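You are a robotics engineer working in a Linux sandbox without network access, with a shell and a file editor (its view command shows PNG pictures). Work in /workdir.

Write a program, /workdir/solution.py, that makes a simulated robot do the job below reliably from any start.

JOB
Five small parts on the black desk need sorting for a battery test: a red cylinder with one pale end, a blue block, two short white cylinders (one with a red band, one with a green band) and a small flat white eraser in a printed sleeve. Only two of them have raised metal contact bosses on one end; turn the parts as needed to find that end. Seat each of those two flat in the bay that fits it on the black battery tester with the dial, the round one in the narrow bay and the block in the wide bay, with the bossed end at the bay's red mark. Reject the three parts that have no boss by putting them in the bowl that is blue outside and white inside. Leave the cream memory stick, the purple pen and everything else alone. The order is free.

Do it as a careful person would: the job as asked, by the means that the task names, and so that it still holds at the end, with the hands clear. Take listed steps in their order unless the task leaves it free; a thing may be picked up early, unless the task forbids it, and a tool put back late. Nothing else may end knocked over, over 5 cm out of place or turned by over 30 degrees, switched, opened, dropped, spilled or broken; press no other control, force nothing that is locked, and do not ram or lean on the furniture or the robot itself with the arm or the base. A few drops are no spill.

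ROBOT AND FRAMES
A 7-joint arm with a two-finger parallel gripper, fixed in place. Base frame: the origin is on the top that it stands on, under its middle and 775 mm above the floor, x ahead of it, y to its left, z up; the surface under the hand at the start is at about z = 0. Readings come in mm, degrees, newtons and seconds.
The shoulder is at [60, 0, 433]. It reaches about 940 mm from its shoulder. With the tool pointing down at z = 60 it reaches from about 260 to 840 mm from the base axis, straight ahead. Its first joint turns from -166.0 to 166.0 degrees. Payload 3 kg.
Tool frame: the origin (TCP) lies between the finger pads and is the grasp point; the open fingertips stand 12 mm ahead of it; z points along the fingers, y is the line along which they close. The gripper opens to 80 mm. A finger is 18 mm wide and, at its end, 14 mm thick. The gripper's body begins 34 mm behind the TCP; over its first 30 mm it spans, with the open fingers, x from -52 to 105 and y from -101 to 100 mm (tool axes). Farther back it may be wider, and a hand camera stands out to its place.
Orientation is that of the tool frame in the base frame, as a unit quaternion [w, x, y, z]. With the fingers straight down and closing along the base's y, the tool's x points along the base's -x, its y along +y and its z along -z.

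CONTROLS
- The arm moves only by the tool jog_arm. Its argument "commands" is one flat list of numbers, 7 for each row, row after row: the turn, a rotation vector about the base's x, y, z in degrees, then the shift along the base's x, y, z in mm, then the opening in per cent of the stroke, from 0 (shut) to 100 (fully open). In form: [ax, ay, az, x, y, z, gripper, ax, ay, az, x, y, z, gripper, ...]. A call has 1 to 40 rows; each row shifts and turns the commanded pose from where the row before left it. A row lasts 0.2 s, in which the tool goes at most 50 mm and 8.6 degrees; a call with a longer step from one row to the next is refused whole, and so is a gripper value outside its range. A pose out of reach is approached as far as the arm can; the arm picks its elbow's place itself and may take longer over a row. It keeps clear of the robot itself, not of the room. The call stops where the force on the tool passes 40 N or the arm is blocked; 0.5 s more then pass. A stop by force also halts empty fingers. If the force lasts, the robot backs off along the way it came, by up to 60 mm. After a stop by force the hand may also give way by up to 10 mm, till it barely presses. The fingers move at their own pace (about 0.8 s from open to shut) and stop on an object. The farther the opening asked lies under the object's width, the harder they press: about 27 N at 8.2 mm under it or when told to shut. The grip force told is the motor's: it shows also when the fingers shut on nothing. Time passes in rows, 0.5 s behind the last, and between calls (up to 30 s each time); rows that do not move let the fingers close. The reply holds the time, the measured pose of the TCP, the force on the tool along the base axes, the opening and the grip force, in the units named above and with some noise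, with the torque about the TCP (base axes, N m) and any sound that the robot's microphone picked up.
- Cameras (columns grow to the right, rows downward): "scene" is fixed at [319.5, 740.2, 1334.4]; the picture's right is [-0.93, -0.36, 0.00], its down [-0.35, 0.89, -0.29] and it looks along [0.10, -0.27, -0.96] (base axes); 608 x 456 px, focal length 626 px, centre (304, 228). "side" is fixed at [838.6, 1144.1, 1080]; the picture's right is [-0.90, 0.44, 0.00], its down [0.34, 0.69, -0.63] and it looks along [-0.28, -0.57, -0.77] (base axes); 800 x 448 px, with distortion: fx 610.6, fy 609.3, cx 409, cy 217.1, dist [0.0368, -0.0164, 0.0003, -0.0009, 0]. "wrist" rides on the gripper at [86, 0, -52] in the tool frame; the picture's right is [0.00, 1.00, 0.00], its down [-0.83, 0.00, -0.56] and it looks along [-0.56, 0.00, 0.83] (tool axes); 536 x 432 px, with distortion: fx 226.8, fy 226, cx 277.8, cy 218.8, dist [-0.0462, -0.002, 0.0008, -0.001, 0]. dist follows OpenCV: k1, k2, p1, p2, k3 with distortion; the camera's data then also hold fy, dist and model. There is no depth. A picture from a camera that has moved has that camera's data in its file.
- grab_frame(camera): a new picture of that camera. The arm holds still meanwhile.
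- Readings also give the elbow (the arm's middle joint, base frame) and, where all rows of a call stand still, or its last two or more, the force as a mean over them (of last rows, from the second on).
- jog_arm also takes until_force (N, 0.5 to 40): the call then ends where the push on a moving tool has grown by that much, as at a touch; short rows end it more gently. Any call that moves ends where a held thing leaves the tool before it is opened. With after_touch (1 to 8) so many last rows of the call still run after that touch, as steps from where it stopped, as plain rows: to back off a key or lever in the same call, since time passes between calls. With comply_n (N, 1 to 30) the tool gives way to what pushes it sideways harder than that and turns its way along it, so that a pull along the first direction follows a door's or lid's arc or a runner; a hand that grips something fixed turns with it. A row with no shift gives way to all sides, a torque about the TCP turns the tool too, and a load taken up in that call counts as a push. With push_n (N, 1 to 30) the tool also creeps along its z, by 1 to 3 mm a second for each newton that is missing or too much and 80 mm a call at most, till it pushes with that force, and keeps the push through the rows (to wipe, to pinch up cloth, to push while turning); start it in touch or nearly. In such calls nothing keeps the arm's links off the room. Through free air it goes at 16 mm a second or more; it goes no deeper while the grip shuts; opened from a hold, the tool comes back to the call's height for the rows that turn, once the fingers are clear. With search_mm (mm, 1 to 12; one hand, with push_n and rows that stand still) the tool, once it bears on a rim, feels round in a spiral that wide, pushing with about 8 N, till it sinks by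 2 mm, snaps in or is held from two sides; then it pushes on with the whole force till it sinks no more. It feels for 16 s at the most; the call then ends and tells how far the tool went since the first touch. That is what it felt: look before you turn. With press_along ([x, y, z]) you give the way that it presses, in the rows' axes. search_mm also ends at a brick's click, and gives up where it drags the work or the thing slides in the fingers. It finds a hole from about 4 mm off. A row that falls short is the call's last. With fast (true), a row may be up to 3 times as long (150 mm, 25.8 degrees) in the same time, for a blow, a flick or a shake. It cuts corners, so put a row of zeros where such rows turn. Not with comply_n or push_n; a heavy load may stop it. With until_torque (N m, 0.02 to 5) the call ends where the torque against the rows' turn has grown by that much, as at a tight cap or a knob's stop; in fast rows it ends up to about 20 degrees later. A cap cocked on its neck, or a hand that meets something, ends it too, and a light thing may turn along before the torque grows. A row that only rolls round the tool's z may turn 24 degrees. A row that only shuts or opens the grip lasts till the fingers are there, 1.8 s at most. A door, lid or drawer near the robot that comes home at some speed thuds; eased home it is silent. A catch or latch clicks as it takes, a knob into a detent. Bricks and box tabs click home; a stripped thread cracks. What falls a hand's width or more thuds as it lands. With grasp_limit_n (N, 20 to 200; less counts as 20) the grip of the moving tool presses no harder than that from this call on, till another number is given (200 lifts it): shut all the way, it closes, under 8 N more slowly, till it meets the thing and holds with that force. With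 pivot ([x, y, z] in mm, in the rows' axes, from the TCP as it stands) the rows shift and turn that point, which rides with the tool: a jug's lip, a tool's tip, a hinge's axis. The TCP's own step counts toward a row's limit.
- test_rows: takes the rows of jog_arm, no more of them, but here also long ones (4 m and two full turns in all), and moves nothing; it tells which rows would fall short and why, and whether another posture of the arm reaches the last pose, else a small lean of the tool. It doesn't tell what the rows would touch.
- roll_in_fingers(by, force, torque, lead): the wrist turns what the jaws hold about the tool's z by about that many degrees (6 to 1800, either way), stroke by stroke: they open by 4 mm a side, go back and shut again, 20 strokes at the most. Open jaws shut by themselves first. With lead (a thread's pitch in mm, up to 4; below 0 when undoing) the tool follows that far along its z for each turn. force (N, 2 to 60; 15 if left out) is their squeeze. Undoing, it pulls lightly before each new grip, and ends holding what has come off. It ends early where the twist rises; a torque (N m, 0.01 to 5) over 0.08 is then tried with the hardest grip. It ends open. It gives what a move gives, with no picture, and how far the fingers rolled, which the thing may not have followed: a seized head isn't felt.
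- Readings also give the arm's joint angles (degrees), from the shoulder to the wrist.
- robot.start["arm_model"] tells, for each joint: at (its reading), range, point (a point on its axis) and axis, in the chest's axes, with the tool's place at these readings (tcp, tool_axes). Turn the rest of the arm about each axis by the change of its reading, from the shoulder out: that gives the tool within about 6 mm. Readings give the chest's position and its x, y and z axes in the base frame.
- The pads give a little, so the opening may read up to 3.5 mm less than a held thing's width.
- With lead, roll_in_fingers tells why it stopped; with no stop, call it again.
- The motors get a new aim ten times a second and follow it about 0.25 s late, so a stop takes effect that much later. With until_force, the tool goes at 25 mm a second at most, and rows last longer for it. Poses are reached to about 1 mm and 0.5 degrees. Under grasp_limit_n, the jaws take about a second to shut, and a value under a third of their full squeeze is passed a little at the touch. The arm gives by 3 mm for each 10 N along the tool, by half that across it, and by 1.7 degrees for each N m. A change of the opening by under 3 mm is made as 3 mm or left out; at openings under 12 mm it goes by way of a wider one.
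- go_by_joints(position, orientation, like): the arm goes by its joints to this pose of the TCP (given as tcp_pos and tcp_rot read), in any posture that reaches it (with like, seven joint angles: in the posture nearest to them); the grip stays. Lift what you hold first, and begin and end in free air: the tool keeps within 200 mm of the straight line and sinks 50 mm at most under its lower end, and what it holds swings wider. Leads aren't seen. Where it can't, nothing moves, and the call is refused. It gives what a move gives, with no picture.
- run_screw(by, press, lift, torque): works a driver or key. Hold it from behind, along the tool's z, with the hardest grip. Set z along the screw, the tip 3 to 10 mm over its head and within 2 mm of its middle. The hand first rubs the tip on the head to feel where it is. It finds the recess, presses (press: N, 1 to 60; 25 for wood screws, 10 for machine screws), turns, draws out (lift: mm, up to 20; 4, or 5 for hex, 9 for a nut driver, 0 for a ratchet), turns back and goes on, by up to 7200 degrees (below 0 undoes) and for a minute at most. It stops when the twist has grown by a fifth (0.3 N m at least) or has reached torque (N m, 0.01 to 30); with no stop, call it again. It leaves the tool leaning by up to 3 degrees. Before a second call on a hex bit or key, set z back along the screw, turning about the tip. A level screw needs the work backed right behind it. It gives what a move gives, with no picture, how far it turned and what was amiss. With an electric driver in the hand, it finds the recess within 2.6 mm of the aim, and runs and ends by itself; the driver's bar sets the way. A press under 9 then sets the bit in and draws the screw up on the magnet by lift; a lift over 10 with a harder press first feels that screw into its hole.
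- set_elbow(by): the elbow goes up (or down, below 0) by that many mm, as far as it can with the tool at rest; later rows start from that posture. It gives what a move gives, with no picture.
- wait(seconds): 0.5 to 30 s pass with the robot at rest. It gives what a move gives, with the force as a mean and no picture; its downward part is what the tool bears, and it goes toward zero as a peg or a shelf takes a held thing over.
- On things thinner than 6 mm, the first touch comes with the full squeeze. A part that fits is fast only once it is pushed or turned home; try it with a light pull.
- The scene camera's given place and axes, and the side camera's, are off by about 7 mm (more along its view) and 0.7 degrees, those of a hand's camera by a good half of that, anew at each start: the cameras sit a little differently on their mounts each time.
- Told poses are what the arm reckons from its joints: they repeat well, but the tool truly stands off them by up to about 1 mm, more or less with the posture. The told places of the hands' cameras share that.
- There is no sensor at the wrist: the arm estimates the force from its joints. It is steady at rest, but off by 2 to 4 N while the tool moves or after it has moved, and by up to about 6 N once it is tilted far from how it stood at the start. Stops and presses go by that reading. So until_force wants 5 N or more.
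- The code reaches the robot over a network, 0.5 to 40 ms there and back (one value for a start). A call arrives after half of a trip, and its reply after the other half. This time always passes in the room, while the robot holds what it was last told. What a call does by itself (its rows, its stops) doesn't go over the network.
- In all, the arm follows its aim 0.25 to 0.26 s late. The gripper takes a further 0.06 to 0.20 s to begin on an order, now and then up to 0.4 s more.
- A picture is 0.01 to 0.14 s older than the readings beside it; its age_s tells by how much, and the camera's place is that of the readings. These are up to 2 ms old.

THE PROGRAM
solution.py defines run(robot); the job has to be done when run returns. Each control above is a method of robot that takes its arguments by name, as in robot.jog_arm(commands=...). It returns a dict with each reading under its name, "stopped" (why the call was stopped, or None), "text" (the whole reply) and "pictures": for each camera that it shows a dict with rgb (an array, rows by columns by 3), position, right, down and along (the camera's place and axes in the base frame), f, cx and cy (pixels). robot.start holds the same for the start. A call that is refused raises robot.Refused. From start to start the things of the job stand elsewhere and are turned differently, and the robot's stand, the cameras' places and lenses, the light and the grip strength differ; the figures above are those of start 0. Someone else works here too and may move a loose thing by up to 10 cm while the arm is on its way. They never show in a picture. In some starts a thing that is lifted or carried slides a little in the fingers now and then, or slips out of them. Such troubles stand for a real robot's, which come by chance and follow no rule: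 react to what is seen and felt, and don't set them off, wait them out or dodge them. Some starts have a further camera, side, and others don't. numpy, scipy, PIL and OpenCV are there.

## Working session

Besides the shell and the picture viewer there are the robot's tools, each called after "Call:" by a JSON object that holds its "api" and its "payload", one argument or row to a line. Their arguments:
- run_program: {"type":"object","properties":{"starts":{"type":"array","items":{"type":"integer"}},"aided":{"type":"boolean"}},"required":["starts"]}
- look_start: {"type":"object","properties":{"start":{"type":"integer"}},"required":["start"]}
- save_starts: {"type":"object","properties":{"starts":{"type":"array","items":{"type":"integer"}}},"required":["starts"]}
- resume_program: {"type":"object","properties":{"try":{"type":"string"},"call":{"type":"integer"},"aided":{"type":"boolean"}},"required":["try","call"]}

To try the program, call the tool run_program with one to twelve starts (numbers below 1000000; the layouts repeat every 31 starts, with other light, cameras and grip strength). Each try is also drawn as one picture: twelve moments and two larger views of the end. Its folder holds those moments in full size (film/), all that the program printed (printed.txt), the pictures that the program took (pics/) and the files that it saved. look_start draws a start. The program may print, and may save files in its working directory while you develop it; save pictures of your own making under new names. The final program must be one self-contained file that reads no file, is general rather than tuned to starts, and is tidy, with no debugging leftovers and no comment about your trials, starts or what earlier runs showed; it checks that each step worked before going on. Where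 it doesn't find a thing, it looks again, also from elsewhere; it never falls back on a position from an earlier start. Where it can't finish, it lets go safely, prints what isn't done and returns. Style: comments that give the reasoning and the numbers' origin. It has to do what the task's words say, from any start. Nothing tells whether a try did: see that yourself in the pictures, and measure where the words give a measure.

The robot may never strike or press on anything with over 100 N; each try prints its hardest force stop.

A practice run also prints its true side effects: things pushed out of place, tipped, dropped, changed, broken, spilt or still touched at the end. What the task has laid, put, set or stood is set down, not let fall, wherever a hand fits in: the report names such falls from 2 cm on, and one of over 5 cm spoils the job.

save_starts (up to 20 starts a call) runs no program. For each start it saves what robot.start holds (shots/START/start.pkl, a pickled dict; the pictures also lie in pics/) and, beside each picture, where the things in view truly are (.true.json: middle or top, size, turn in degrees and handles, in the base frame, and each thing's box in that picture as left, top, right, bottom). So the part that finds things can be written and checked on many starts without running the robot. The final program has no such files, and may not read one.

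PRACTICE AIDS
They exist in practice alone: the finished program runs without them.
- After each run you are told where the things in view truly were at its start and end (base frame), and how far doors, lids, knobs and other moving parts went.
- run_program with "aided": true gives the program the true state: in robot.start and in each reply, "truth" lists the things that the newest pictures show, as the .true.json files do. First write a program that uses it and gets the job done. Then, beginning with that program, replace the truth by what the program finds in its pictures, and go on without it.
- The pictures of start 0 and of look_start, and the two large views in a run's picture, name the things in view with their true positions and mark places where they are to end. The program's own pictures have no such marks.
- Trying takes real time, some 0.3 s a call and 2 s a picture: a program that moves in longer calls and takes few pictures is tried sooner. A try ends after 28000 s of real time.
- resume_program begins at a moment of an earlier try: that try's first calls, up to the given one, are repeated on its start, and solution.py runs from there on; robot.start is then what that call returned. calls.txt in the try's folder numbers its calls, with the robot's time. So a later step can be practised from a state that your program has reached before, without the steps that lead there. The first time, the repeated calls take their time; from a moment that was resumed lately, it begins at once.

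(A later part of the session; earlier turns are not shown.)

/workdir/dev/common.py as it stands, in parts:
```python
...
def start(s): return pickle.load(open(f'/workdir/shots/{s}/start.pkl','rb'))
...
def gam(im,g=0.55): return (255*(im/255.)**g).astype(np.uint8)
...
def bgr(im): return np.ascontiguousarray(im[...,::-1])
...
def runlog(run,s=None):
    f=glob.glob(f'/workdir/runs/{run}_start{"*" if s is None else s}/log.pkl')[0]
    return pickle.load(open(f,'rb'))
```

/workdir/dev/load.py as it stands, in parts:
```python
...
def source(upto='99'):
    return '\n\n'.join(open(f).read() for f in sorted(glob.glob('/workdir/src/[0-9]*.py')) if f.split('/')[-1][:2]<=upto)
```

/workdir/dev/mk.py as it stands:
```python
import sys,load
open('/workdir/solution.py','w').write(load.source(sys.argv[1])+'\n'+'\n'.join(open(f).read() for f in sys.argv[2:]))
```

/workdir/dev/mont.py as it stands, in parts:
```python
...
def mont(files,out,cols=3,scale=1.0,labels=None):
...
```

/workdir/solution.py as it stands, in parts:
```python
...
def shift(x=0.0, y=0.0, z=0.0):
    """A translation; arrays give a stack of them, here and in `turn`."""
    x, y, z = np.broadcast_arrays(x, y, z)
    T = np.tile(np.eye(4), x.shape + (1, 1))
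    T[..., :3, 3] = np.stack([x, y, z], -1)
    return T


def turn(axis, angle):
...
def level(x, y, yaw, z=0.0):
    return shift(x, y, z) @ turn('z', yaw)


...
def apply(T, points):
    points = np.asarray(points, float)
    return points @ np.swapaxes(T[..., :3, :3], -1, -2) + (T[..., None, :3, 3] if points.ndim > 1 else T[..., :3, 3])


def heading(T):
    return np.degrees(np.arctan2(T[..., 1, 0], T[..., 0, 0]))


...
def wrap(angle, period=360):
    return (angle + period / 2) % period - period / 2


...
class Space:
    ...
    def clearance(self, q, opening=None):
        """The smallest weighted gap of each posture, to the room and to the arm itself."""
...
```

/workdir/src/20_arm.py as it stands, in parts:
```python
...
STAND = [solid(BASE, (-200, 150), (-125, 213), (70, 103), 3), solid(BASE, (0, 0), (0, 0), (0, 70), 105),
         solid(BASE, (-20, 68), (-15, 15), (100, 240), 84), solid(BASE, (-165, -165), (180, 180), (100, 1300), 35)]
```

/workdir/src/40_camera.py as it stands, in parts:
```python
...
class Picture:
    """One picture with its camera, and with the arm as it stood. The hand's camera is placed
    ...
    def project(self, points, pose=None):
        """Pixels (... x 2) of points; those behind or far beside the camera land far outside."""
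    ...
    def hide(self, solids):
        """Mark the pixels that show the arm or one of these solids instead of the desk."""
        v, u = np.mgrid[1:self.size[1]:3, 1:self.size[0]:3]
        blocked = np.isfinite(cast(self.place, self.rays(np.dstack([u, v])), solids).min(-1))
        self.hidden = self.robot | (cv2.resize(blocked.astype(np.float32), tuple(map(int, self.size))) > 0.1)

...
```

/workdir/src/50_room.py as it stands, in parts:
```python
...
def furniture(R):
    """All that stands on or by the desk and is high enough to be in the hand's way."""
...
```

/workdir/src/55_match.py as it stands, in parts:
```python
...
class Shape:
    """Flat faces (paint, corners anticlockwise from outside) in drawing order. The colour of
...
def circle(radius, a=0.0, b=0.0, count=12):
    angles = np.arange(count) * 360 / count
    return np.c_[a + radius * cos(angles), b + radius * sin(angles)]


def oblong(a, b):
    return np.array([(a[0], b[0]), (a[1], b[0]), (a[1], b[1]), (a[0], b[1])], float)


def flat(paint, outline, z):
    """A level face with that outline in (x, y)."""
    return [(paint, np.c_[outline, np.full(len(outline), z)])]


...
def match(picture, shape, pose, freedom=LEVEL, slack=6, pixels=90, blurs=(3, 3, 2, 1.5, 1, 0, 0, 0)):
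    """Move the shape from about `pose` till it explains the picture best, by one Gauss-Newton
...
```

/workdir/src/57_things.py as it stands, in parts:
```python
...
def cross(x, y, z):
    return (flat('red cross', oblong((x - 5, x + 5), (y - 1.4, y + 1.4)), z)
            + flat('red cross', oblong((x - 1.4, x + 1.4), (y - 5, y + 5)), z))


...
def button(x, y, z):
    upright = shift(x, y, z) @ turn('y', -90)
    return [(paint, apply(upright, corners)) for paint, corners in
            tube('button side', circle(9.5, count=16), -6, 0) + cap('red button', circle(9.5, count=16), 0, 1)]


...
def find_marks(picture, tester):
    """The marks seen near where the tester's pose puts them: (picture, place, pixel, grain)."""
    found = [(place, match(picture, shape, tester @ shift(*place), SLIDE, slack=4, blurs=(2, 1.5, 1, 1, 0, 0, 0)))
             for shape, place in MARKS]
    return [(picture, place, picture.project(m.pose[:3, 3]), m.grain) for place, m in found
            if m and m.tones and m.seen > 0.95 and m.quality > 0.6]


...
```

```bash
        ends = apply(inv(self.tester @ part.bay) @ part.pose, np.array([(-0.5, 0, 0), (0.5, 0, 0)]) * part.size)
        error = np.abs(ends - np.array([(-0.5, 0, 0.5), (0.5, 0, 0.5)]) * part.size)
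        return bool((error < (4, 2.5, 2.2)).all())


def best_lead(leads):
    return max(leads, key=lambda lead: lead.score - 0.1 * lead.grain)
EOF
cat > src/80_job.py <<'EOF'
# ======================================================================================
# The job.
# ======================================================================================

TOUCH = 8.0         # N; the force reading wanders by up to 6 N while the tool moves


class Job:
    def __init__(self, robot):
        self.arm = Arm(robot)
        self.desk = Desk(self.arm)
        self.origin = None      # the Choice by which the held part was picked up

    def space_round(self, part):
        """The space for taking a part: the fingers may come up to what it lies on."""
        desk = self.desk
        solids, supports = desk.bowl_solids() + desk.other_parts(part), [desk_top(desk.room)]
        (supports if part.floor else solids).extend(desk.tester_solids())
        return desk.space(solids, supports)

    def space_at_bay(self, part):
        desk = self.desk
        return desk.space([desk_top(desk.room)] + desk.bowl_solids() + desk.other_parts(part), desk.tester_solids())

    def go(self, choice):
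        if choice is None:
            raise Trouble('there is no room for the hand')
        if not self.arm.go(self.desk.free_air(), choice.posture):
            raise Trouble('no clear way was found')

    def drift(self, part):
        """Look at the part from just above it; returns the small motion that corrects its pose."""
        picture = self.desk.picture()
        picture.hide(self.desk.fixtures() + self.desk.bowl_solids())
        found = match(picture, part.shape, part.pose)
        if found and found.tones and found.score > part.sure - 0.15:
            change = inv(part.pose) @ found.pose
            if norm(change[:3, 3]) < 4 and abs(heading(change)) < 8:
                part.unseen = 0
                return found.pose @ inv(part.pose)
        part.unseen += 1
        if part.unseen > 1:     # the close look before has just shown it here again, so this is glare
            return np.eye(4)
        self.desk.scan(picture)
        part.leads.append(Match(part.pose, part.sure, 0, True, 1, 3))
        raise Trouble('it is not where it was')

    def pick(self, part, choice, widest):
        arm = self.arm
        if choice is not None and choice.opening < arm.width:
            arm.grip(choice.opening)
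        self.go(choice)
        if arm.asked != choice.opening:
            arm.grip(choice.opening)
        drift = self.drift(part)
        part.pose, poses = drift @ part.pose, drift @ choice.poses
        if not arm.can_jog(poses[-1]):
            arm.shunned.append(choice.posture)
            raise Trouble('the arm does not reach it')
        arm.jog(poses[1], 6, TOUCH)
        if arm.jog(poses[-1], 3, TOUCH) > 3:
            tips = apply(arm.pose, [(0, side * (arm.width / 2 + 7), FINGERTIP) for side in (-1, 1)])
            part.snags += [solid(shift(*tip), (0, 0), (0, 0), (-10, 2), 4) for tip in tips]
            arm.jog(poses[0])
            raise Trouble('the fingers came down on something')
        arm.grip(0)
        # The pads give, so the reading may be up to 3.5 mm under the width.
        if not part.size[1:].min() - 4 < arm.width < widest + 1.5:
            arm.grip(choice.opening)
            arm.jog(poses[0])
            raise Trouble('the fingers did not close on it squarely')
        arm.load, self.origin = part.outline(inv(arm.pose) @ part.pose), choice._replace(poses=poses)
        part.pose, part.leads, part.snags, part.handled = None, [], [], True
        arm.jog(poses[0], 8)
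        arm.check_load()

    def let_go(self, opening, hover):
        self.arm.grip(opening)
        self.arm.load = None
        self.arm.jog(hover, 6)

    def reject(self, part):
        arm, desk = self.arm, self.desk
        choice = arm.choose(self.space_round(part), *any_grasp(part), 3000)
        skew = abs(wrap(choice.x[0], 180)) if choice else 0
        self.pick(part, choice, part.size[1] if skew < 25 else norm(part.size[:2]))
        for _ in range(4):
            space = desk.space(desk.bowl_solids(hollow=True) + desk.tester_solids(), [desk_top(desk.room)])
            choice = arm.choose(space, *laying(desk.bowl, arm.width + 10), 600, hurry=3)
            self.go(choice)
            before = desk.picture()
            before.hide(desk.fixtures())
            bowl = find_bowl(before, desk.room, 0.5)        # from so near, less of the rim shows
            if bowl is None or norm(bowl - desk.bowl) > 120:
                desk.seek_bowl([])
            elif norm(bowl - desk.bowl) > 6:
                desk.bowl = bowl
            elif not arm.can_jog(choice.poses[-1]):
                arm.shunned.append(choice.posture)
            else:
                arm.jog(choice.poses[-1], 5, TOUCH)
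                self.let_go(choice.opening, choice.poses[0])
                after = desk.picture()
                after.hide(desk.fixtures())
                if new_in_bowl(before, after, desk.bowl) < 30:
                    raise Trouble('it is not seen in the bowl')
                part.done = True
                return
        raise Trouble('the hand did not get into the bowl')

    def plan_hold(self, part):
        """The hold that suits both the place where the part lies and its bay, with the Choice for taking it."""
        arm, bay = self.arm, self.desk.tester @ part.bay
        here, there = self.space_round(part), self.space_at_bay(part)
        plans = []
        for flip in (0, 180):
            def family(x):
                pitch, along, depth, skew, lean, roll, tail = x.T
                hold = side_hold(part, flip, pitch, along, depth)
                taking, wide, merit = side_grasp(part, hold, along, skew, lean)
                poses, opening, seat_merit = seating(part, bay, hold, roll, tail)
                merit = merit + worth(here.hand_clearance(taking[:, -1], wide)) + hold_merit(part, pitch, along, depth)
                return poses, opening, merit + seat_merit

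            depths = (8.5, 12.5) if part.round else (4, 12)
            seat = arm.choose(there, family, [(-30, 40), (-18, 18), depths, *SKEW_AND_LEAN, *seat_bounds(part)], 3000)
            if seat:
                hold = side_hold(part, flip, *seat.x[:3])
                take = arm.choose(here, lambda x: side_grasp(part, hold, seat.x[1], *x.T), SKEW_AND_LEAN, 300)
                if take:
                    plans.append((seat.score + take.score, hold, take))
        return max(plans, key=lambda plan: plan[0], default=(0, None, None))[1:]

    def seat(self, part):
        arm, desk = self.arm, self.desk
        hold, choice = self.plan_hold(part)
        self.pick(part, choice, part.size[1])
        for _ in range(4):
            space = self.space_at_bay(part)
            choice = arm.choose(space, lambda x: seating(part, desk.tester @ part.bay, hold, *x.T), seat_bounds(part), 300, hurry=3)
            self.go(choice)
            picture = desk.picture()
            hold = shift(-(find_slide(picture, part, hold) or 0.0)) @ hold
            if not desk.check_tester(picture, [part.solid(arm.pose @ inv(hold))]):
                desk.follow_tester()
                continue
            poses = seating(part, desk.tester @ part.bay, hold, *choice.x[:, None])[0][0]
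            posture, reached = solve_postures(poses[-1], [arm.q])
            if not reached[0] or space.clearance(posture, choice.opening)[0] < LEAST_GAP:
                continue
            if not arm.can_jog(poses[-1]):
                arm.shunned.append(choice.posture)
                continue
            arm.jog(poses[1], 4, TOUCH)
            missing = arm.jog(poses[-1], 2, TOUCH)
            if missing < 2 and arm.width > 2.5:
                self.let_go(choice.opening, poses[0])
                return
            arm.jog(poses[0], 6)
            arm.check_load()
        raise Trouble('it did not go into its bay')

    def put_back(self):
        """Set the held part down where it came from, or else right below."""
        arm, origin = self.arm, self.origin
        if arm.go(self.desk.free_air(), origin.posture):
            hover, down = origin.poses[0], origin.poses[-1]
        else:
            hover, down = arm.pose, shift(z=FINGERTIP - arm.pose[2, 3]) @ arm.pose
        arm.jog(down, 4, TOUCH)
        self.let_go(origin.opening, hover)

    def attempt(self, part):
        """One try at a part. A seated part counts as done only once it is measured to be."""
        desk = self.desk
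        try:
            desk.locate(part)
            if part.bay is None:
                self.reject(part)
            elif desk.is_seated(part):
                part.done = True
            else:
                self.seat(part)
                part.leads = [Match(desk.tester @ part.bay @ shift(z=part.size[2] / 2), 1, 1, True, 1, 1)]
        except (Trouble, self.arm.robot.Refused) as trouble:
            print(f'{part.name}: {trouble}')
            if self.arm.load is not None:
                self.put_back()
            if part.pose is None and part.handled:
                part.pose = level(*self.arm.pose[:2, 3], 0, part.size[2] / 2)


def run(robot):
    job = Job(robot)
    desk = job.desk
    desk.get_bearings()
    for part in desk.parts:
        for _ in range(6):
            if not part.done:
                job.attempt(part)
    desk.overview()
    for part in desk.parts:
        if not part.done:
            print('Not done:', part.name)
EOF
python3 - <<'EOF'
def sub(f,a,b):
    s=open(f).read(); assert s.count(a)==1,(f,a,s.count(a)); open(f,'w').write(s.replace(a,b))
f='/workdir/src/35_grasp.py'
sub(f,'''    def solid(self):
        length, width, height = self.size / 2
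        return solid(self.pose, (''','''    def solid(self, T=None):
        length, width, height = self.size / 2
        T = self.pose if T is None else T
        return solid(level(*T[:2, 3], heading(T), T[2, 3]), (''')
sub(f,"        self.handled = self.done = False\n","        self.unseen = 0         # how often in a row it did not show from the pose before the grasp\n        self.handled = self.done = False\n")
sub(f,"def seating(","SKEW_AND_LEAN = [(-50, 50), (-12, 12)]\n\n\ndef seat_bounds(part):\n    return [(-30, 30) if part.round else (-12, 12), (-12, 12)]\n\n\ndef seating(")
f='/workdir/src/50_room.py'
sub(f,"of a guess. Returns it with the mean log likelihood of a ray.","of a guess: the one with the highest mean log likelihood of a ray.")
sub(f,"return poses(x[:1])[0], score.max()","return poses(x[:1])[0]")
EOF
cat dev/load.py; python3 -c "
import json,glob
d=json.load(open(glob.glob('/workdir/shots/3/pics/*scene*.true.json')[0]))
for t in d['things']: print(t)"; cat runs/013_start39/printed.txt | head; head -5 runs/013_start39/calls.txt | cut -c1-300
```

```text
import glob
def source(upto='99'):
    return '\n\n'.join(open(f).read() for f in sorted(glob.glob('/workdir/src/[0-9]*.py')) if f.split('/')[-1][:2]<=upto)
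{'name': 'aa cell', 'centre': [314.0, 353.0, 7.0], 'size': [14.0, 14.0, 49.0], 'yaw': 25.0, 'tilt': 90, 'foot_top_z': [0.0, 14.0], 'box': [314, 160, 321, 186]}
{'name': 'tester cell bay', 'top': [222.0, 231.0, 37.0], 'size': [16.0, 54.0], 'yaw': -135.0}
{'name': 'nine volt battery', 'centre': [354.0, 252.0, 9.0], 'size': [26.0, 17.0, 48.0], 'yaw': 65.0, 'tilt': 90, 'foot_top_z': [0.0, 17.0], 'box': [302, 213, 328, 240]}
{'name': 'tester nine volt bay', 'top': [171.0, 180.0, 37.0], 'size': [29.0, 52.0], 'yaw': -135.0}
{'name': 'cartridge fuse', 'centre': [382.0, 325.0, 5.0], 'size': [10.0, 10.0, 38.0], 'yaw': -135.0, 'tilt': 90, 'foot_top_z': [-2.0, 11.0], 'box': [341, 198, 350, 210]}
{'name': 'cereal bowl', 'centre': [417.0, 446.0, 34.0], 'size': [150.0, 148.0, 68.0], 'yaw': -135.0, 'tilt': 0, 'foot_top_z': [0.0, 68.0], 'box': [368, 109, 432, 181]}
{'name': 'cartridge fuse', 'centre': [230.0, 340.0, 5.0], 'size': [10.0, 10.0, 38.0], 'yaw': -115.0, 'tilt': 90, 'foot_top_z': [-2.0, 11.0], 'box': [268, 153, 284, 170]}
{'name': 'eraser', 'centre': [511.0, 14.0, 4.0], 'size': [37.0, 13.0, 7.0], 'yaw': -117.0, 'tilt': 0, 'foot_top_z': [0.0, 7.0], 'box': [330, 372, 350, 391]}
{'name': 'pen', 'centre': [441.0, 248.0, 5.0], 'size': [130.0, 9.0, 11.0], 'yaw': -129.0, 'tilt': 0, 'foot_top_z': [0.0, 11.0], 'box': [325, 232, 388, 265]}
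{'name': 'sticky note', 'centre': [552.0, 185.0, 62.0], 'size': [74.0, 74.0, 0.0], 'yaw': -135.0, 'tilt': 90, 'foot_top_z': [25.0, 99.0]}
{'name': 'sticky note', 'centre': [484.0, 118.0, 70.0], 'size': [74.0, 74.0, 0.0], 'yaw': -135.0, 'tilt': 90, 'foot_top_z': [32.0, 108.0]}
{'name': 'white charging cord', 'centre': [521.0, 247.0, 2.0], 'corners': [[453.0, -42.0, 2.0], [623.0, 391.0, 2.0], [578.0, 413.0, 2.0], [453.0, -42.0, 2.0]], 'top_z': 2.0, 'box': [297, 200, 475, 398]}
{'name': 'sticky note', 'centre': [428.0, 62.0, 69.0], 'size': [74.0, 74.0, 0.0], 'yaw': -135.0, 'tilt': 90, 'foot_top_z': [31.0, 107.0]}
{'name': 'battery tester', 'centre': [212.0, 184.0, 23.0], 'size': [150.0, 170.0, 46.0], 'yaw': -135.0, 'tilt': 0, 'foot_top_z': [0.0, 46.0], 'box': [187, 172, 284, 284]}
{'name': 'sticky note', 'centre': [672.0, 306.0, 62.0], 'size': [74.0, 74.0, 0.0], 'yaw': -135.0, 'tilt': 90, 'foot_top_z': [24.0, 100.0]}
{'name': 'battery tester button', 'centre': [215.0, 113.0, 38.0], 'handles': [[215.0, 113.0, 41.0]], 'moves': 'slides', 'axis': [0.0, 0.0, -1.0], 'now': -0.0, 'shut_open': [0.0, 3.0], 'box': [209, 256, 219, 266]}
1 1.2 s jog_arm
2 3.0 s go_by_joints
3 3.0 s grab_frame
4 3.1 s grab_frame
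5 5.3 s go_by_joints
```

```bash
cd /workdir && ls runs/013_start39/pics | head -8; df -h . | tail -1; cat > dev/h.py <<'EOF'

# ---- DEV harness
import pickle,time,builtins,traceback
np.set_printoptions(suppress=True,linewidth=200,precision=1)
DEV=dict(truth=[],log=[],n=0,clock=0,job=None,calls=0)
def N(*a):
    with open('notes.txt','a') as f: builtins.print('[%d|%.0fs]'%(DEV['calls'],DEV['clock']),*a,file=f)
def print(*a): N('PRINT',*a); builtins.print(*a)
TN={'the cylinder with the red band':'cartridge fuse','the cylinder with the green band':'cartridge fuse','the eraser':'eraser','the red cylinder':'aa cell','the blue block':'nine volt battery'}
def tpose(part,near):
    c=[t for t in DEV['truth'] if t['name']==TN[part.name]]
    if not c: return None,None
    t=min(c,key=lambda t:norm(t['centre']-near[:3,3])); return level(*t['centre'][:2],t['yaw']-(0 if part.name=='the eraser' else 90),t['centre'][2]),t
def err(part,X):
    T,t=tpose(part,X)
    if T is None: return 'notruth'
    E=inv(T)@X; return 'err %s %.0fdeg tilt %s'%(E[:3,3],wrap(heading(E),180 if part.shape.symmetric else 360),t['tilt'])
def ttester():
    a=[t for t in DEV['truth'] if t['name']=='tester cell bay']; b=[t for t in DEV['truth'] if t['name']=='tester nine volt bay']
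    if not(a and b): return None
    D=turn('z',a[0]['yaw']); o=(np.array(a[0]['top'])+np.array(b[0]['top']))/2-apply(D,[-4,-26,0]); D[:2,3]=o[:2]; return D
def perr(A,B): return 'none' if A is None or B is None else '%s %.1fdeg'%((inv(A)@B)[:2,3],heading(inv(A)@B))
class Spy:
    def __init__(s,r): s.r=r; s.start=r.start; s.Refused=r.Refused; DEV['truth']=r.start.get('truth',[])
    def __getattr__(s,k):
        def f(**kw):
            DEV['calls']+=1
            try: o=getattr(s.r,k)(**kw)
            except s.r.Refused as e: N('REFUSED',k,str(e)[:150]); raise
            DEV['clock']=o.get('clock',DEV['clock'])
            if o.get('stopped'): N('STOPPED',k,o['stopped'],o.get('wrist_force'),o.get('tcp_pos'))
            if k=='grab_frame':
                DEV['truth']=o.get('truth',[]); DEV['n']+=1; j=DEV['job']; d=j.desk
                DEV['log'].append(dict(n=DEV['n'],call=DEV['calls'],cam=kw['camera'],data={a:b for a,b in o['pictures'][kw['camera']].items() if a!='rgb'},png=cv2.imencode('.png',np.asarray(o['pictures'][kw['camera']]['rgb']))[1],truth=DEV['truth'],q=j.arm.q,tool=j.arm.pose,width=j.arm.width,mount=d.mount,tester=d.tester,room=d.room,bowl=d.bowl,stack=[f.name for f in traceback.extract_stack() if f.name not in('f','g')][-7:],part=DEV.get('part')))
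            return o
        return f
def trace(owner,name,show):
    old=getattr(owner,name) if owner else globals()[name]
    def g(*a,**k):
        r=old(*a,**k); s=show(r,*a,**k)
        if s is not None: N(name,s)
        return r
    setattr(owner,name,g) if owner else globals().__setitem__(name,g)
_ji=Job.__init__
def ji(s,r): DEV['job']=s; DEV['D']=ttester(); _ji(s,r); N('room0',perr(DEV['D'],s.desk.room))
Job.__init__=ji
_ja=Job.attempt
def ja(s,p): DEV['part']=p.name; N('=====',p.name); return _ja(s,p)
Job.attempt=ja
trace(Desk,'get_bearings',lambda r,d:'room %s doubt %s tester %s leads %s'%(perr(DEV['D'],d.room),d.doubt,perr(DEV['D'],d.tester),[len(p.leads) for p in d.parts]))
trace(Desk,'fit_notes',lambda r,d,p:r)
trace(Desk,'seek_bowl',lambda r,d,p:'#%d %s'%(DEV['n'],apply(inv(d.room),d.bowl)))
trace(Desk,'seek_tester',lambda r,d,p:'#%d %s'%(DEV['n'],perr(d.room,d.tester)))
trace(None,'fit_marks',lambda r,m,*a:'#%d %d/%d %s'%(DEV['n'],r[2],len(m),perr(ttester(),r[0])))
trace(Desk,'view',lambda r,d,sp,*a,**k:None if r else 'FAILED %s %s'%(apply(inv(d.room),sp.mean(0)),k))
trace(Desk,'scan',lambda r,d,p:'#%d '%DEV['n']+' '.join('%s:%.2f@%d,%d,%d'%(q.name.split()[-2 if 'band' in q.name else -1],m.score,*apply(inv(d.room),m.pose[:3,3])) for q,m in r))
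trace(Desk,'measure_on_desk',lambda r,d,p,*a:'%s %s clutter %d'%(r,err(p,p.pose) if r else '',len(p.clutter)))
trace(Desk,'measure_on_tester',lambda r,d,p,*a:'%s %s'%(r,err(p,p.pose)))
def _seated(r,d,p):
    if p.pose[2,3]<30: return None
    T,t=tpose(p,p.pose); D=ttester()
    return '%s ends %s true %s'%(r,(apply(inv(d.tester@p.bay)@p.pose,np.array([(-.5,0,0),(.5,0,0)])*p.size)-np.array([(-.5,0,.5),(.5,0,.5)])*p.size).ravel(),None if T is None or D is None else ((inv(D@p.bay)@T)[:3,3],round(heading(inv(D@p.bay)@T)),t['tilt'],t['foot_top_z']))
trace(Desk,'is_seated',_seated)
trace(Job,'drift',lambda r,j,p:'#%d moved %.1f unseen %d %s'%(DEV['n'],norm((r@p.pose-p.pose)[:3,3]),p.unseen,err(p,r@p.pose)))
trace(Job,'pick',lambda r,j,p,c,w:'x %s gap %.0f width %.1f'%(c.x,c.gap,j.arm.width))
trace(Job,'go',lambda r,j,c:None if j.arm.load is None else 'x %s gap %.0f'%(c.x,c.gap))
trace(None,'find_slide',lambda r,pic,p,h:'#%d %s -> %s'%(DEV['n'],r and round(r,1),err(p,pic.tool@inv(h)@shift(r or 0))))
trace(None,'new_in_bowl',lambda r,*a:'#%d %d'%(DEV['n'],r))
trace(Arm,'jog',lambda r,a,*x:None if r<1.2 else 'missing %.1f'%r)
trace(Arm,'go',lambda r,*a:None if r else 'FAILED')
trace(None,'way_out',lambda r,sp,*a:None if len(r)==1 else sp.clearance(r))
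_run=run
def run(robot):
    t=time.process_time()
    try: _run(Spy(robot))
    except Exception: N(traceback.format_exc()[-900:]); builtins.print('CRASH')
    finally:
        N('END cpu %.0f'%(time.process_time()-t)); pickle.dump(dict(log=DEV['log'],start=dict(robot.start)),open('log.pkl','wb'))
EOF
cd dev && python3 mk.py 99 h.py && python3 -m pyflakes ../solution.py 2>&1 | head; python3 -c "exec(open('../solution.py').read())"
```

```text
000_scene.json
000_scene.png
000_side.json
000_side.png
000_wrist.json
000_wrist.png
003_wrist.json
003_wrist.png
/dev/vda        252G  2.1G   80G   3% /
python3.13: No module named pyflakes
```

Call:
{"api": "run_program", "payload": {
  "starts": [3],
  "aided": true
}}

```text
start 3: the program ran to its end; ended at 520 s after 247 calls; force stops 0; side effects: none; picture: runs/018_start3/film.png
truly, at the start (base frame, mm): aa cell middle [314.0, 353.0, 7.0], turned 25.0 degrees; tester cell bay top [222.0, 231.0, 37.0], turned -135.0 degrees; nine volt battery middle [354.0, 252.0, 9.0], turned 65.0 degrees; tester nine volt bay top [171.0, 180.0, 37.0], turned -135.0 degrees; cartridge fuse middle [382.0, 325.0, 5.0], turned -135.0 degrees; cereal bowl middle [417.0, 446.0, 34.0], turned -135.0 degrees; cartridge fuse middle [230.0, 340.0, 5.0], turned -115.0 degrees; eraser middle [511.0, 14.0, 4.0], turned -117.0 degrees; pen middle [441.0, 248.0, 5.0], turned -129.0 degrees; sticky note middle [552.0, 185.0, 62.0], turned -135.0 degrees; sticky note middle [484.0, 118.0, 70.0], turned -135.0 degrees; white charging cord middle [521.0, 247.0, 2.0]; sticky note middle [428.0, 62.0, 69.0], turned -135.0 degrees; battery tester middle [212.0, 184.0, 23.0], turned -135.0 degrees; sticky note middle [672.0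, 306.0, 62.0], turned -135.0 degrees; battery tester button middle [215.0, 113.0, 38.0], slid to -0.0 (shut 0.0, open 3.0)
truly, at the end (base frame, mm): aa cell middle [222.0, 231.0, 46.0], turned -136.0 degrees; tester cell bay top [222.0, 231.0, 37.0], turned -135.0 degrees; nine volt battery middle [354.0, 251.0, 9.0], turned 67.0 degrees; tester nine volt bay top [171.0, 180.0, 37.0], turned -135.0 degrees; cartridge fuse middle [402.0, 455.0, 13.0], turned -38.0 degrees; cereal bowl middle [417.0, 445.0, 34.0], turned -135.0 degrees; cartridge fuse middle [437.0, 430.0, 13.0], turned -38.0 degrees; eraser middle [417.0, 443.0, 16.0], turned 141.0 degrees; headphones middle [624.0, 497.0, 44.0], turned 177.0 degrees; pen middle [441.0, 248.0, 5.0], turned -129.0 degrees; white charging cord middle [521.0, 247.0, 2.0]; middle desk drawer middle [463.0, 409.0, -89.0], slid to 0.0 (shut 0.0, open 312.0); sticky note middle [552.0, 185.0, 62.0], turned -135.0 degrees; sticky note middle [672.0, 306.0, 62.0], turned -135.0 degrees; sticky note middle [484.0, 118.0, 70.0], turned -135.0 degrees; battery tester middle [212.0, 184.0, 23.0], turned -135.0 degrees
truly, parts that move: battery tester button slides from 0 (shut) to 3 (open) mm: -0 at the start, -0 to -0 on the way, -0 at the end; computer power button slides from 0 (shut) to 3 (open) mm: -0 at the start, -0 to -0 on the way, -0 at the end; camera record button slides from 0 (shut) to 3 (open) mm: -0 at the start, -0 to -0 on the way, -0 at the end; battery tester needle turns from 0 (shut) to 76 (open) degrees: -0 at the start, -0 to -0 on the way, -0 at the end; right desk drawer slides from 0 (shut) to 312 (open) mm: 0 at the start, 0 to 0 on the way, 0 at the end; middle desk drawer slides from 0 (shut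) to 312 (open) mm: 0 at the start, 0 to 0 on the way, 0 at the end; piano a sharp one key slides from 0 (shut) to 9 (open) mm: -0 at the start, -0 to -0 on the way, -0 at the end; interface line input button slides from 0 (shut) to 3 (open) mm: -0 at the start, -0 to -0 on the way, -0 at the end
the blue block: there is no room for the hand
the blue block: there is no room for the hand
the blue block: there is no room for the hand
the blue block: there is no room for the hand
the blue block: there is no room for the hand
the blue block: there is no room for the hand
Not done: the blue block
```

```bash
cd /workdir && cut -c1-210 runs/018_start3/notes.txt | head -90; tail -2 runs/018_start3/notes.txt; cat runs/011_start3/notes.txt | tail -4
```

```text
[0|0s] room0 [-4.6  3.9] -0.7deg
[5|4s] seek_tester #3 [ 5.9 -3.5] 0.4deg
[5|4s] seek_bowl #3 [-327.5  -47.5    0. ]
[14|16s] fit_marks #7 10/10 [0.4 0.4] -0.0deg
[14|16s] seek_tester #7 [ 3.5 -4.5] 0.3deg
[23|30s] fit_marks #11 13/13 [0.2 0.4] -0.0deg
[23|30s] fit_notes True
[23|30s] scan #11 stick:1.88@31,298,7 block:1.75@-149,61,8 cylinder:1.74@-192,-39,7 pen:1.68@-156,131,5 green:1.77@-124,-89,5 red:1.76@-221,29,5
[23|30s] scan #11 stick:1.76@38,289,7 block:1.82@-144,55,8 stick:1.69@42,-139,7 eraser:1.86@-86,335,3 red:1.81@-214,24,5 pen:1.67@-152,124,5 green:1.82@-118,-94,5
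[23|30s] scan #11 stick:1.85@34,288,7 block:1.89@-148,53,8 cylinder:1.82@-190,-47,7 pen:1.74@-154,122,5 red:1.86@-219,22,5 green:1.88@-123,-97,5
[23|30s] get_bearings room [ 1.3 -0.5] -0.0deg doubt 0.0 tester [0.2 0.4] -0.0deg leads [1, 1, 1, 1, 1]
[23|30s] ===== the cylinder with the red band
[25|45s] scan #12 block:1.83@-149,53,8 cylinder:1.81@-191,-47,7 red:1.88@-220,21,5 pen:1.73@-156,122,5 eraser:1.38@-123,-99,3
[25|45s] measure_on_desk True err [-0.9  0.4  0. ] 0deg tilt 90 clutter 8
[29|54s] drift #13 moved 0.6 unseen 0 err [-1.  1.  0.] -1deg tilt 90
[34|60s] jog missing 1.3
[34|60s] pick x [88.7 18.9 -0.6  1.   6.8] gap 37 width 37.0
[37|67s] go x [-40.3   1.1  -0.    0.6  -0.8   7.7] gap 19
[43|74s] new_in_bowl #15 1140
[43|74s] ===== the cylinder with the green band
[44|74s] scan #16 stick:1.82@37,291,7 eraser:1.89@-86,335,3
[45|74s] scan #17 stick:1.89@31,298,7 block:1.74@-149,61,8 cylinder:1.73@-193,-39,7 pen:1.88@-155,131,5 green:1.79@-124,-89,5 green:1.80@-124,-89,5
[47|84s] scan #18 cylinder:1.82@-192,-46,7 eraser:1.39@15,-138,3 green:1.88@-124,-97,5
[47|84s] measure_on_desk True err [ 0.2 -0.3  0. ] 0deg tilt 90 clutter 99
[50|92s] drift #19 moved 0.5 unseen 0 err [0.6 0.  0. ] 0deg tilt 90
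[55|98s] pick x [-5.9  7.2 -0.5 -0.1  6.8] gap 25 width 7.6
[57|102s] go x [-99.7  -0.    0.    0.7   0.6   7.4] gap 19
[63|108s] new_in_bowl #21 2103
[63|108s] ===== the eraser
[71|127s] scan #22 stick:1.88@33,286,7 eraser:1.92@-92,331,3
[71|127s] measure_on_desk True err [-0.2 -0.5 -0.5] -0deg tilt 0 clutter 23
[75|134s] drift #23 moved 0.6 unseen 0 err [ 0.4 -0.4 -0.5] -0deg tilt 0
[80|140s] pick x [18.2 38.2  2.3 -0.6  6.7] gap 24 width 12.4
[89|159s] go x [-36.5  -0.7  -0.1   3.2  -3.8   5.8] gap 15
[95|166s] new_in_bowl #25 1576
[95|166s] ===== the red cylinder
[97|168s] scan #26 cylinder:1.85@-191,-47,7
[97|168s] measure_on_desk True err [-0.5 -1.2  0. ] 0deg tilt 90 clutter 0
[101|184s] drift #27 moved 1.3 unseen 0 err [ 0.6 -0.5  0. ] 0deg tilt 90
[106|189s] pick x [-25.1   0.2] gap 25 width 12.6
[108|196s] go x [13.7 -9.7] gap 25
[109|196s] find_slide #28 0.6 -> err [ 0.1  0.3 -0.1] -2deg tilt 80
[109|196s] fit_marks #28 5/5 [0.5 0.3] 0.1deg
[114|202s] ===== the red cylinder
[116|205s] fit_marks #29 3/3 [ 0.1 -0.2] 0.3deg
[118|208s] fit_marks #30 5/5 [0.1 0.1] 0.1deg
[118|208s] measure_on_tester True err [-0.3  0.3  2.3] 0deg tilt 90
[118|208s] is_seated False ends [-2.4  2.2  2.3 -2.4  2.3  2.3] true (array([-2.1,  2.1,  7. ]), 0, 90, [39.0, 54.0])
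[122|220s] drift #31 moved 0.4 unseen 0 err [-0.3 -0.   2.3] 0deg tilt 90
[127|225s] pick x [5.7 1.4] gap 34 width 12.4
[128|227s] go x [ 3.5 -1.1] gap 25
[129|227s] find_slide #32 0.6 -> err [-0.6 -0.1  1.7] 1deg tilt 87
[129|227s] fit_marks #32 5/5 [-0.2  0.4] 0.1deg
[134|233s] ===== the red cylinder
[136|235s] fit_marks #33 5/5 [-0.1  0.1] 0.0deg
[138|238s] fit_marks #34 5/5 [0.5 0.4] -0.0deg
[138|238s] measure_on_tester True err [-1.5 -0.1  1.9] 0deg tilt 90
[138|238s] is_seated True ends [-1.  -0.2  1.9 -1.1 -1.   2. ] true (array([ 0. , -0.1,  7. ]), -1, 90, [38.0, 54.0])
[138|238s] ===== the blue block
[140|239s] scan #35 block:1.91@-149,53,8 pen:1.72@-156,122,5 eraser:1.56@161,-92,3
[140|239s] measure_on_desk True err [ 0.4 -0.3 -0.5] -0deg tilt 90 clutter 0
[144|254s] drift #36 moved 0.6 unseen 0 err [-0.  -0.8 -0.5] -1deg tilt 90
[146|256s] jog missing 1.2
[149|260s] pick x [ 2.2 -0.4] gap 25 width 25.1
[149|260s] PRINT the blue block: there is no room for the hand
[153|269s] ===== the blue block
[154|269s] scan #37 stick:1.73@38,289,7 stick:1.70@42,-139,7 cylinder:1.72@-35,-22,46
[155|269s] scan #38 cylinder:1.85@-41,-17,46
[157|281s] scan #39 block:1.83@-149,53,8 pen:1.73@-156,122,5 cylinder:1.75@-38,-25,46 eraser:1.39@71,-57,42
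[159|289s] scan #40 block:1.88@-148,53,8 pen:1.86@-155,122,5 stick:1.71@182,-108,7
[159|289s] measure_on_desk True err [ 0.1 -0.1 -0.5] -1deg tilt 90 clutter 0
[162|301s] drift #41 moved 0.5 unseen 0 err [-0.4 -0.1 -0.5] -1deg tilt 90
[167|307s] pick x [ 0.3 -8.5] gap 25 width 25.1
[167|307s] PRINT the blue block: there is no room for the hand
[171|316s] ===== the blue block
[172|316s] scan #42 stick:1.82@37,290,7 cylinder:1.66@-35,-21,46
[173|316s] scan #43 cylinder:1.85@-41,-17,46
[175|328s] scan #44 block:1.81@-149,53,8 stick:1.68@-133,-144,7 pen:1.75@-156,122,5 cylinder:1.73@-38,-25,46 eraser:1.63@76,-55,42
[177|337s] scan #45 block:1.91@-148,53,8 stick:1.74@127,-133,7 pen:1.73@-156,122,5
[177|337s] measure_on_desk True err [ 0.3 -0.4 -0.5] 0deg tilt 90 clutter 0
[180|350s] drift #46 moved 0.3 unseen 0 err [-0.  -0.6 -0.5] 0deg tilt 90
[185|356s] pick x [-0.3  1.6] gap 26 width 24.9
[185|356s] PRINT the blue block: there is no room for the hand
[189|365s] ===== the blue block
[190|365s] scan #47 stick:1.73@37,289,7 stick:1.69@41,-139,7 eraser:1.45@-154,124,3 cylinder:1.55@-35,-33,46
[191|365s] scan #48 cylinder:1.86@-41,-17,46
[193|377s] scan #49 block:1.81@-148,54,8 pen:1.73@-156,122,5 cylinder:1.77@-38,-25,46
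[195|386s] scan #50 block:1.86@-148,54,8 stick:1.60@-257,-138,7 pen:1.74@-156,122,5
[195|386s] measure_on_desk True err [-0.   0.4 -0.5] -0deg tilt 90 clutter 0
[198|398s] drift #51 moved 0.3 unseen 0 err [-0.1  0.1 -0.5] -0deg tilt 90
[247|520s] PRINT Not done: the blue block
[247|520s] END cpu 260cat: runs/011_start3/notes.txt: No such file or directory
```

```bash
cd /workdir/dev && cat > pw.py <<'EOF'
from common import *
import load,time,sys,types; exec(load.source('80'))
np.set_printoptions(suppress=True,linewidth=200,precision=2)
def getlog(run,s=None): return runlog(run,s)
def pic(l,mount=None,solids=None):
    d=dict(l['data'],rgb=cv2.imdecode(l['png'],1)); arm=types.SimpleNamespace(q=l['q'],pose=l['tool'],width=l['width'])
    p=Picture(d,arm,(l['mount'] if mount is None else mount) if l['cam']=='wrist' else None); p.hide(STAND+list(solids or [])); return p
def shot(p,sc=1,g=.7):
    im=p.rgb.copy(); im[p.hidden]=im[p.hidden]*.7+[30,0,30]; return cv2.resize(bgr(gam(im,g)),None,fx=sc,fy=sc,interpolation=cv2.INTER_CUBIC)
def draw(im,p,shape,pose,sc=1,col=(0,255,255)):
    uv=p.project(apply(pose,shape.corners)); facing=((apply(inv(pose),p.place)-shape.anchors)*shape.normals).sum(1)>0
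    for (k,sl),f in zip(shape.faces,facing):
        if f:
            for x in (uv[sl]+.5)*sc-.5: cv2.circle(im,tuple(np.round(x).astype(int)),1,col,-1)
    return im
def crop(im,p,at,half,sc=1):
    c=(p.project(at)+.5)*sc-.5; return cv2.getRectSubPix(im,(2*half,2*half),tuple(map(float,c)))
def ttester(T):
    a=[t for t in T if t['name']=='tester cell bay']; b=[t for t in T if t['name']=='tester nine volt bay']
    if not(a and b): return None
    D=turn('z',a[0]['yaw']); o=(np.array(a[0]['top'])+np.array(b[0]['top']))/2-apply(D,[-4,-26,0]); D[:2,3]=o[:2]; return D
EOF
cat mont.py; cat > t1.py <<'EOF'
from pw import *
G=getlog('018'); ims=[]
for l in G['log'][3:11]:
    p=pic(l,solids=furniture(l['room'])); T=l['tester']
    r=match(p,TESTER_SHAPE,T,LEVEL_AND_UP,slack=15,blurs=(4,4,3,3,2,1,1,0,0))
    im=shot(p)
    if r:
        draw(im,p,TESTER_SHAPE,r.pose); print(l['n'],(inv(ttester(l['truth']))@r.pose)[:3,3],r[1:],len(find_marks(p,r.pose)))
    ims.append(im)
mont(ims,'/tmp/a.png',4,.8)
EOF
python3 t1.py
```

```text
import sys,cv2,numpy as np
def mont(files,out,cols=3,scale=1.0,labels=None):
    ims=[cv2.imread(f) if isinstance(f,str) else f for f in files]
    ims=[cv2.resize(i,None,fx=scale,fy=scale,interpolation=cv2.INTER_CUBIC if scale>1 else cv2.INTER_AREA) for i in ims]
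    h=max(i.shape[0] for i in ims); w=max(i.shape[1] for i in ims)
    rows=(len(ims)+cols-1)//cols
    M=np.zeros((rows*h,cols*w,3),np.uint8)
    for k,i in enumerate(ims):
        r,c=divmod(k,cols); M[r*h:r*h+i.shape[0],c*w:c*w+i.shape[1]]=i
        l=labels[k] if labels else (files[k][-28:] if isinstance(files[k],str) else str(k))
        cv2.putText(M,str(l),(c*w+3,r*h+12),0,0.4,(0,255,255),1)
    cv2.imwrite(out,M)
if __name__=='__main__':
    mont(sys.argv[4:],sys.argv[1],int(sys.argv[2]),float(sys.argv[3]))
4 [ 7.47  5.27 -8.16] (np.float64(0.9179307558244819), np.float32(0.8104449), True, np.float32(1.0000001), np.float64(0.8373938026802059)) 1
5 [ 0.87  0.99 -6.38] (np.float64(0.9240942637416159), np.float32(0.87286323), True, np.float32(1.0), np.float64(0.6393046715764825)) 4
6 [ 2.87  0.12 -8.33] (np.float64(0.9361222217336379), np.float32(0.8809777), True, np.float32(1.0), np.float64(0.6872432683522395)) 4
7 [  6.36   4.02 -11.84] (np.float64(0.9207524060616398), np.float32(0.8577075), True, np.float32(1.0), np.float64(0.75542464331299)) 1
8 [ 3.97  2.71 -2.03] (np.float64(0.9250872899451036), np.float32(0.83878), True, np.float32(1.0), np.float64(0.8584801478940416)) 5
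9 [-1.65  8.21 -6.6 ] (np.float64(0.9365948906650523), np.float32(0.86550975), True, np.float32(0.9678727), np.float64(0.6911766606872539)) 3
10 [ 0.8  -1.44 -7.52] (np.float64(0.9285485763398913), np.float32(0.8655693), True, np.float32(1.0), np.float64(0.686555465097569)) 2
11 [ 2.86  0.18 -7.73] (np.float64(0.9288646336118304), np.float32(0.8737575), True, np.float32(1.0000001), np.float64(0.7720797885318922)) 3
```

View /tmp/a.png

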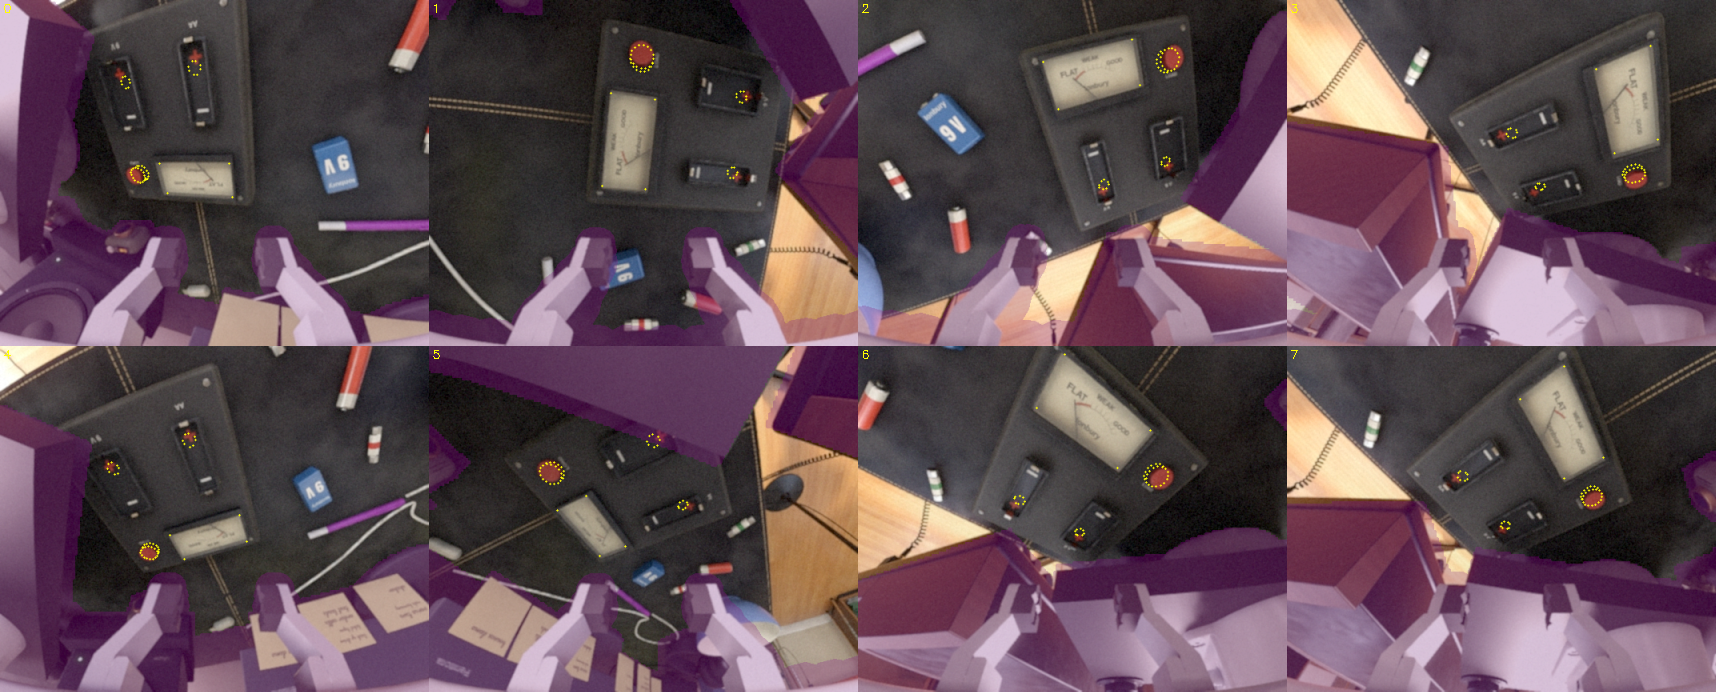

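```bash
cd /workdir/dev && cat > t1.py <<'EOF'
from pw import *
G=getlog('018'); M=G['log'][15]['mount']; T=G['log'][15]['tester']
P=[pic(l,M,furniture(l['room'])) for l in G['log'][3:11]]
def cost(x):
    sh=Shape(flat('pale dial',oblong(x[:2],x[2:4]),x[4]))
    return -np.mean([match(p,sh,T,blurs=(),pixels=200).quality for p in P])
x=np.array([-62,15,37,74,40.])
for st in (2,1,.5,.5,.25):
    for _ in range(2):
        for i in range(5):
            c=[cost(x+d*st*np.eye(5)[i]) for d in (-1,0,1)]; x[i]+=st*(np.argmin(c)-1)
    print(x,min(c))
sh=Shape(flat('pale dial', oblong(x[:2],x[2:4]),x[4]) + button(47.8, 51.5, 41)+ [('mark', corners) for _, corners in cross(-40, -45, 37.6) + cross(32, -44, 37.6)])
for l in G['log'][3:11]:
    p=pic(l,solids=furniture(l['room']))
    for fr in (LEVEL,LEVEL_AND_UP):
        r=match(p,sh,l['tester'],fr,slack=15,blurs=(4,4,3,3,2,1,1,0,0)); print((inv(T)@r.pose)[:3,3],'%.1f'%heading(inv(T)@r.pose),len(find_marks(p,r.pose)),end=' | ')
    print(len(find_marks(pic(l,M,furniture(l['room'])),T)))
print(inv(G['log'][3]['mount'])@M)
EOF
python3 t1.py
```

```text
[-60.  15.  37.  72.  40.] -0.9377970467896932
[-59.  14.  37.  72.  40.] -0.9395629156483494
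[-59.5  14.5  37.5  72.   39. ] -0.9408732396947199
[-59.   14.5  37.5  72.   39. ] -0.9410287574728732
[-59.25  14.5   37.5   72.25  39.  ] -0.9414015545249366
[2.06 1.98 0.  ] -0.6 6 | [1.33 1.16 1.52] -0.6 6 | 6
[-1.19  1.41  0.  ] -0.3 6 | [-1.32  1.43  0.9 ] -0.3 6 | 6
[-1.03 -0.57  0.  ] -0.3 7 | [-0.97 -0.49 -0.17] -0.3 7 | 7
[0.66 0.86 0.  ] -0.4 7 | [ 1.39  1.61 -2.5 ] -0.3 6 | 7
[2.27 1.78 0.  ] -0.3 5 | [ 1.52 -0.37  3.58] -0.3 6 | 6
[-0.56  3.99  0.  ] -0.5 6 | [0.23 2.38 2.32] -0.5 6 | 6
[-1.19 -0.52  0.  ] -0.6 7 | [-1.02 -0.3  -0.24] -0.5 6 | 7
[-0.2  0.   0. ] -0.5 7 | [-0.74 -0.25  0.89] -0.7 7 | 7
[[ 1.    0.    0.    0.73]
 [-0.    1.   -0.   -1.5 ]
 [-0.    0.    1.    3.93]
 [ 0.    0.    0.    1.  ]]
```

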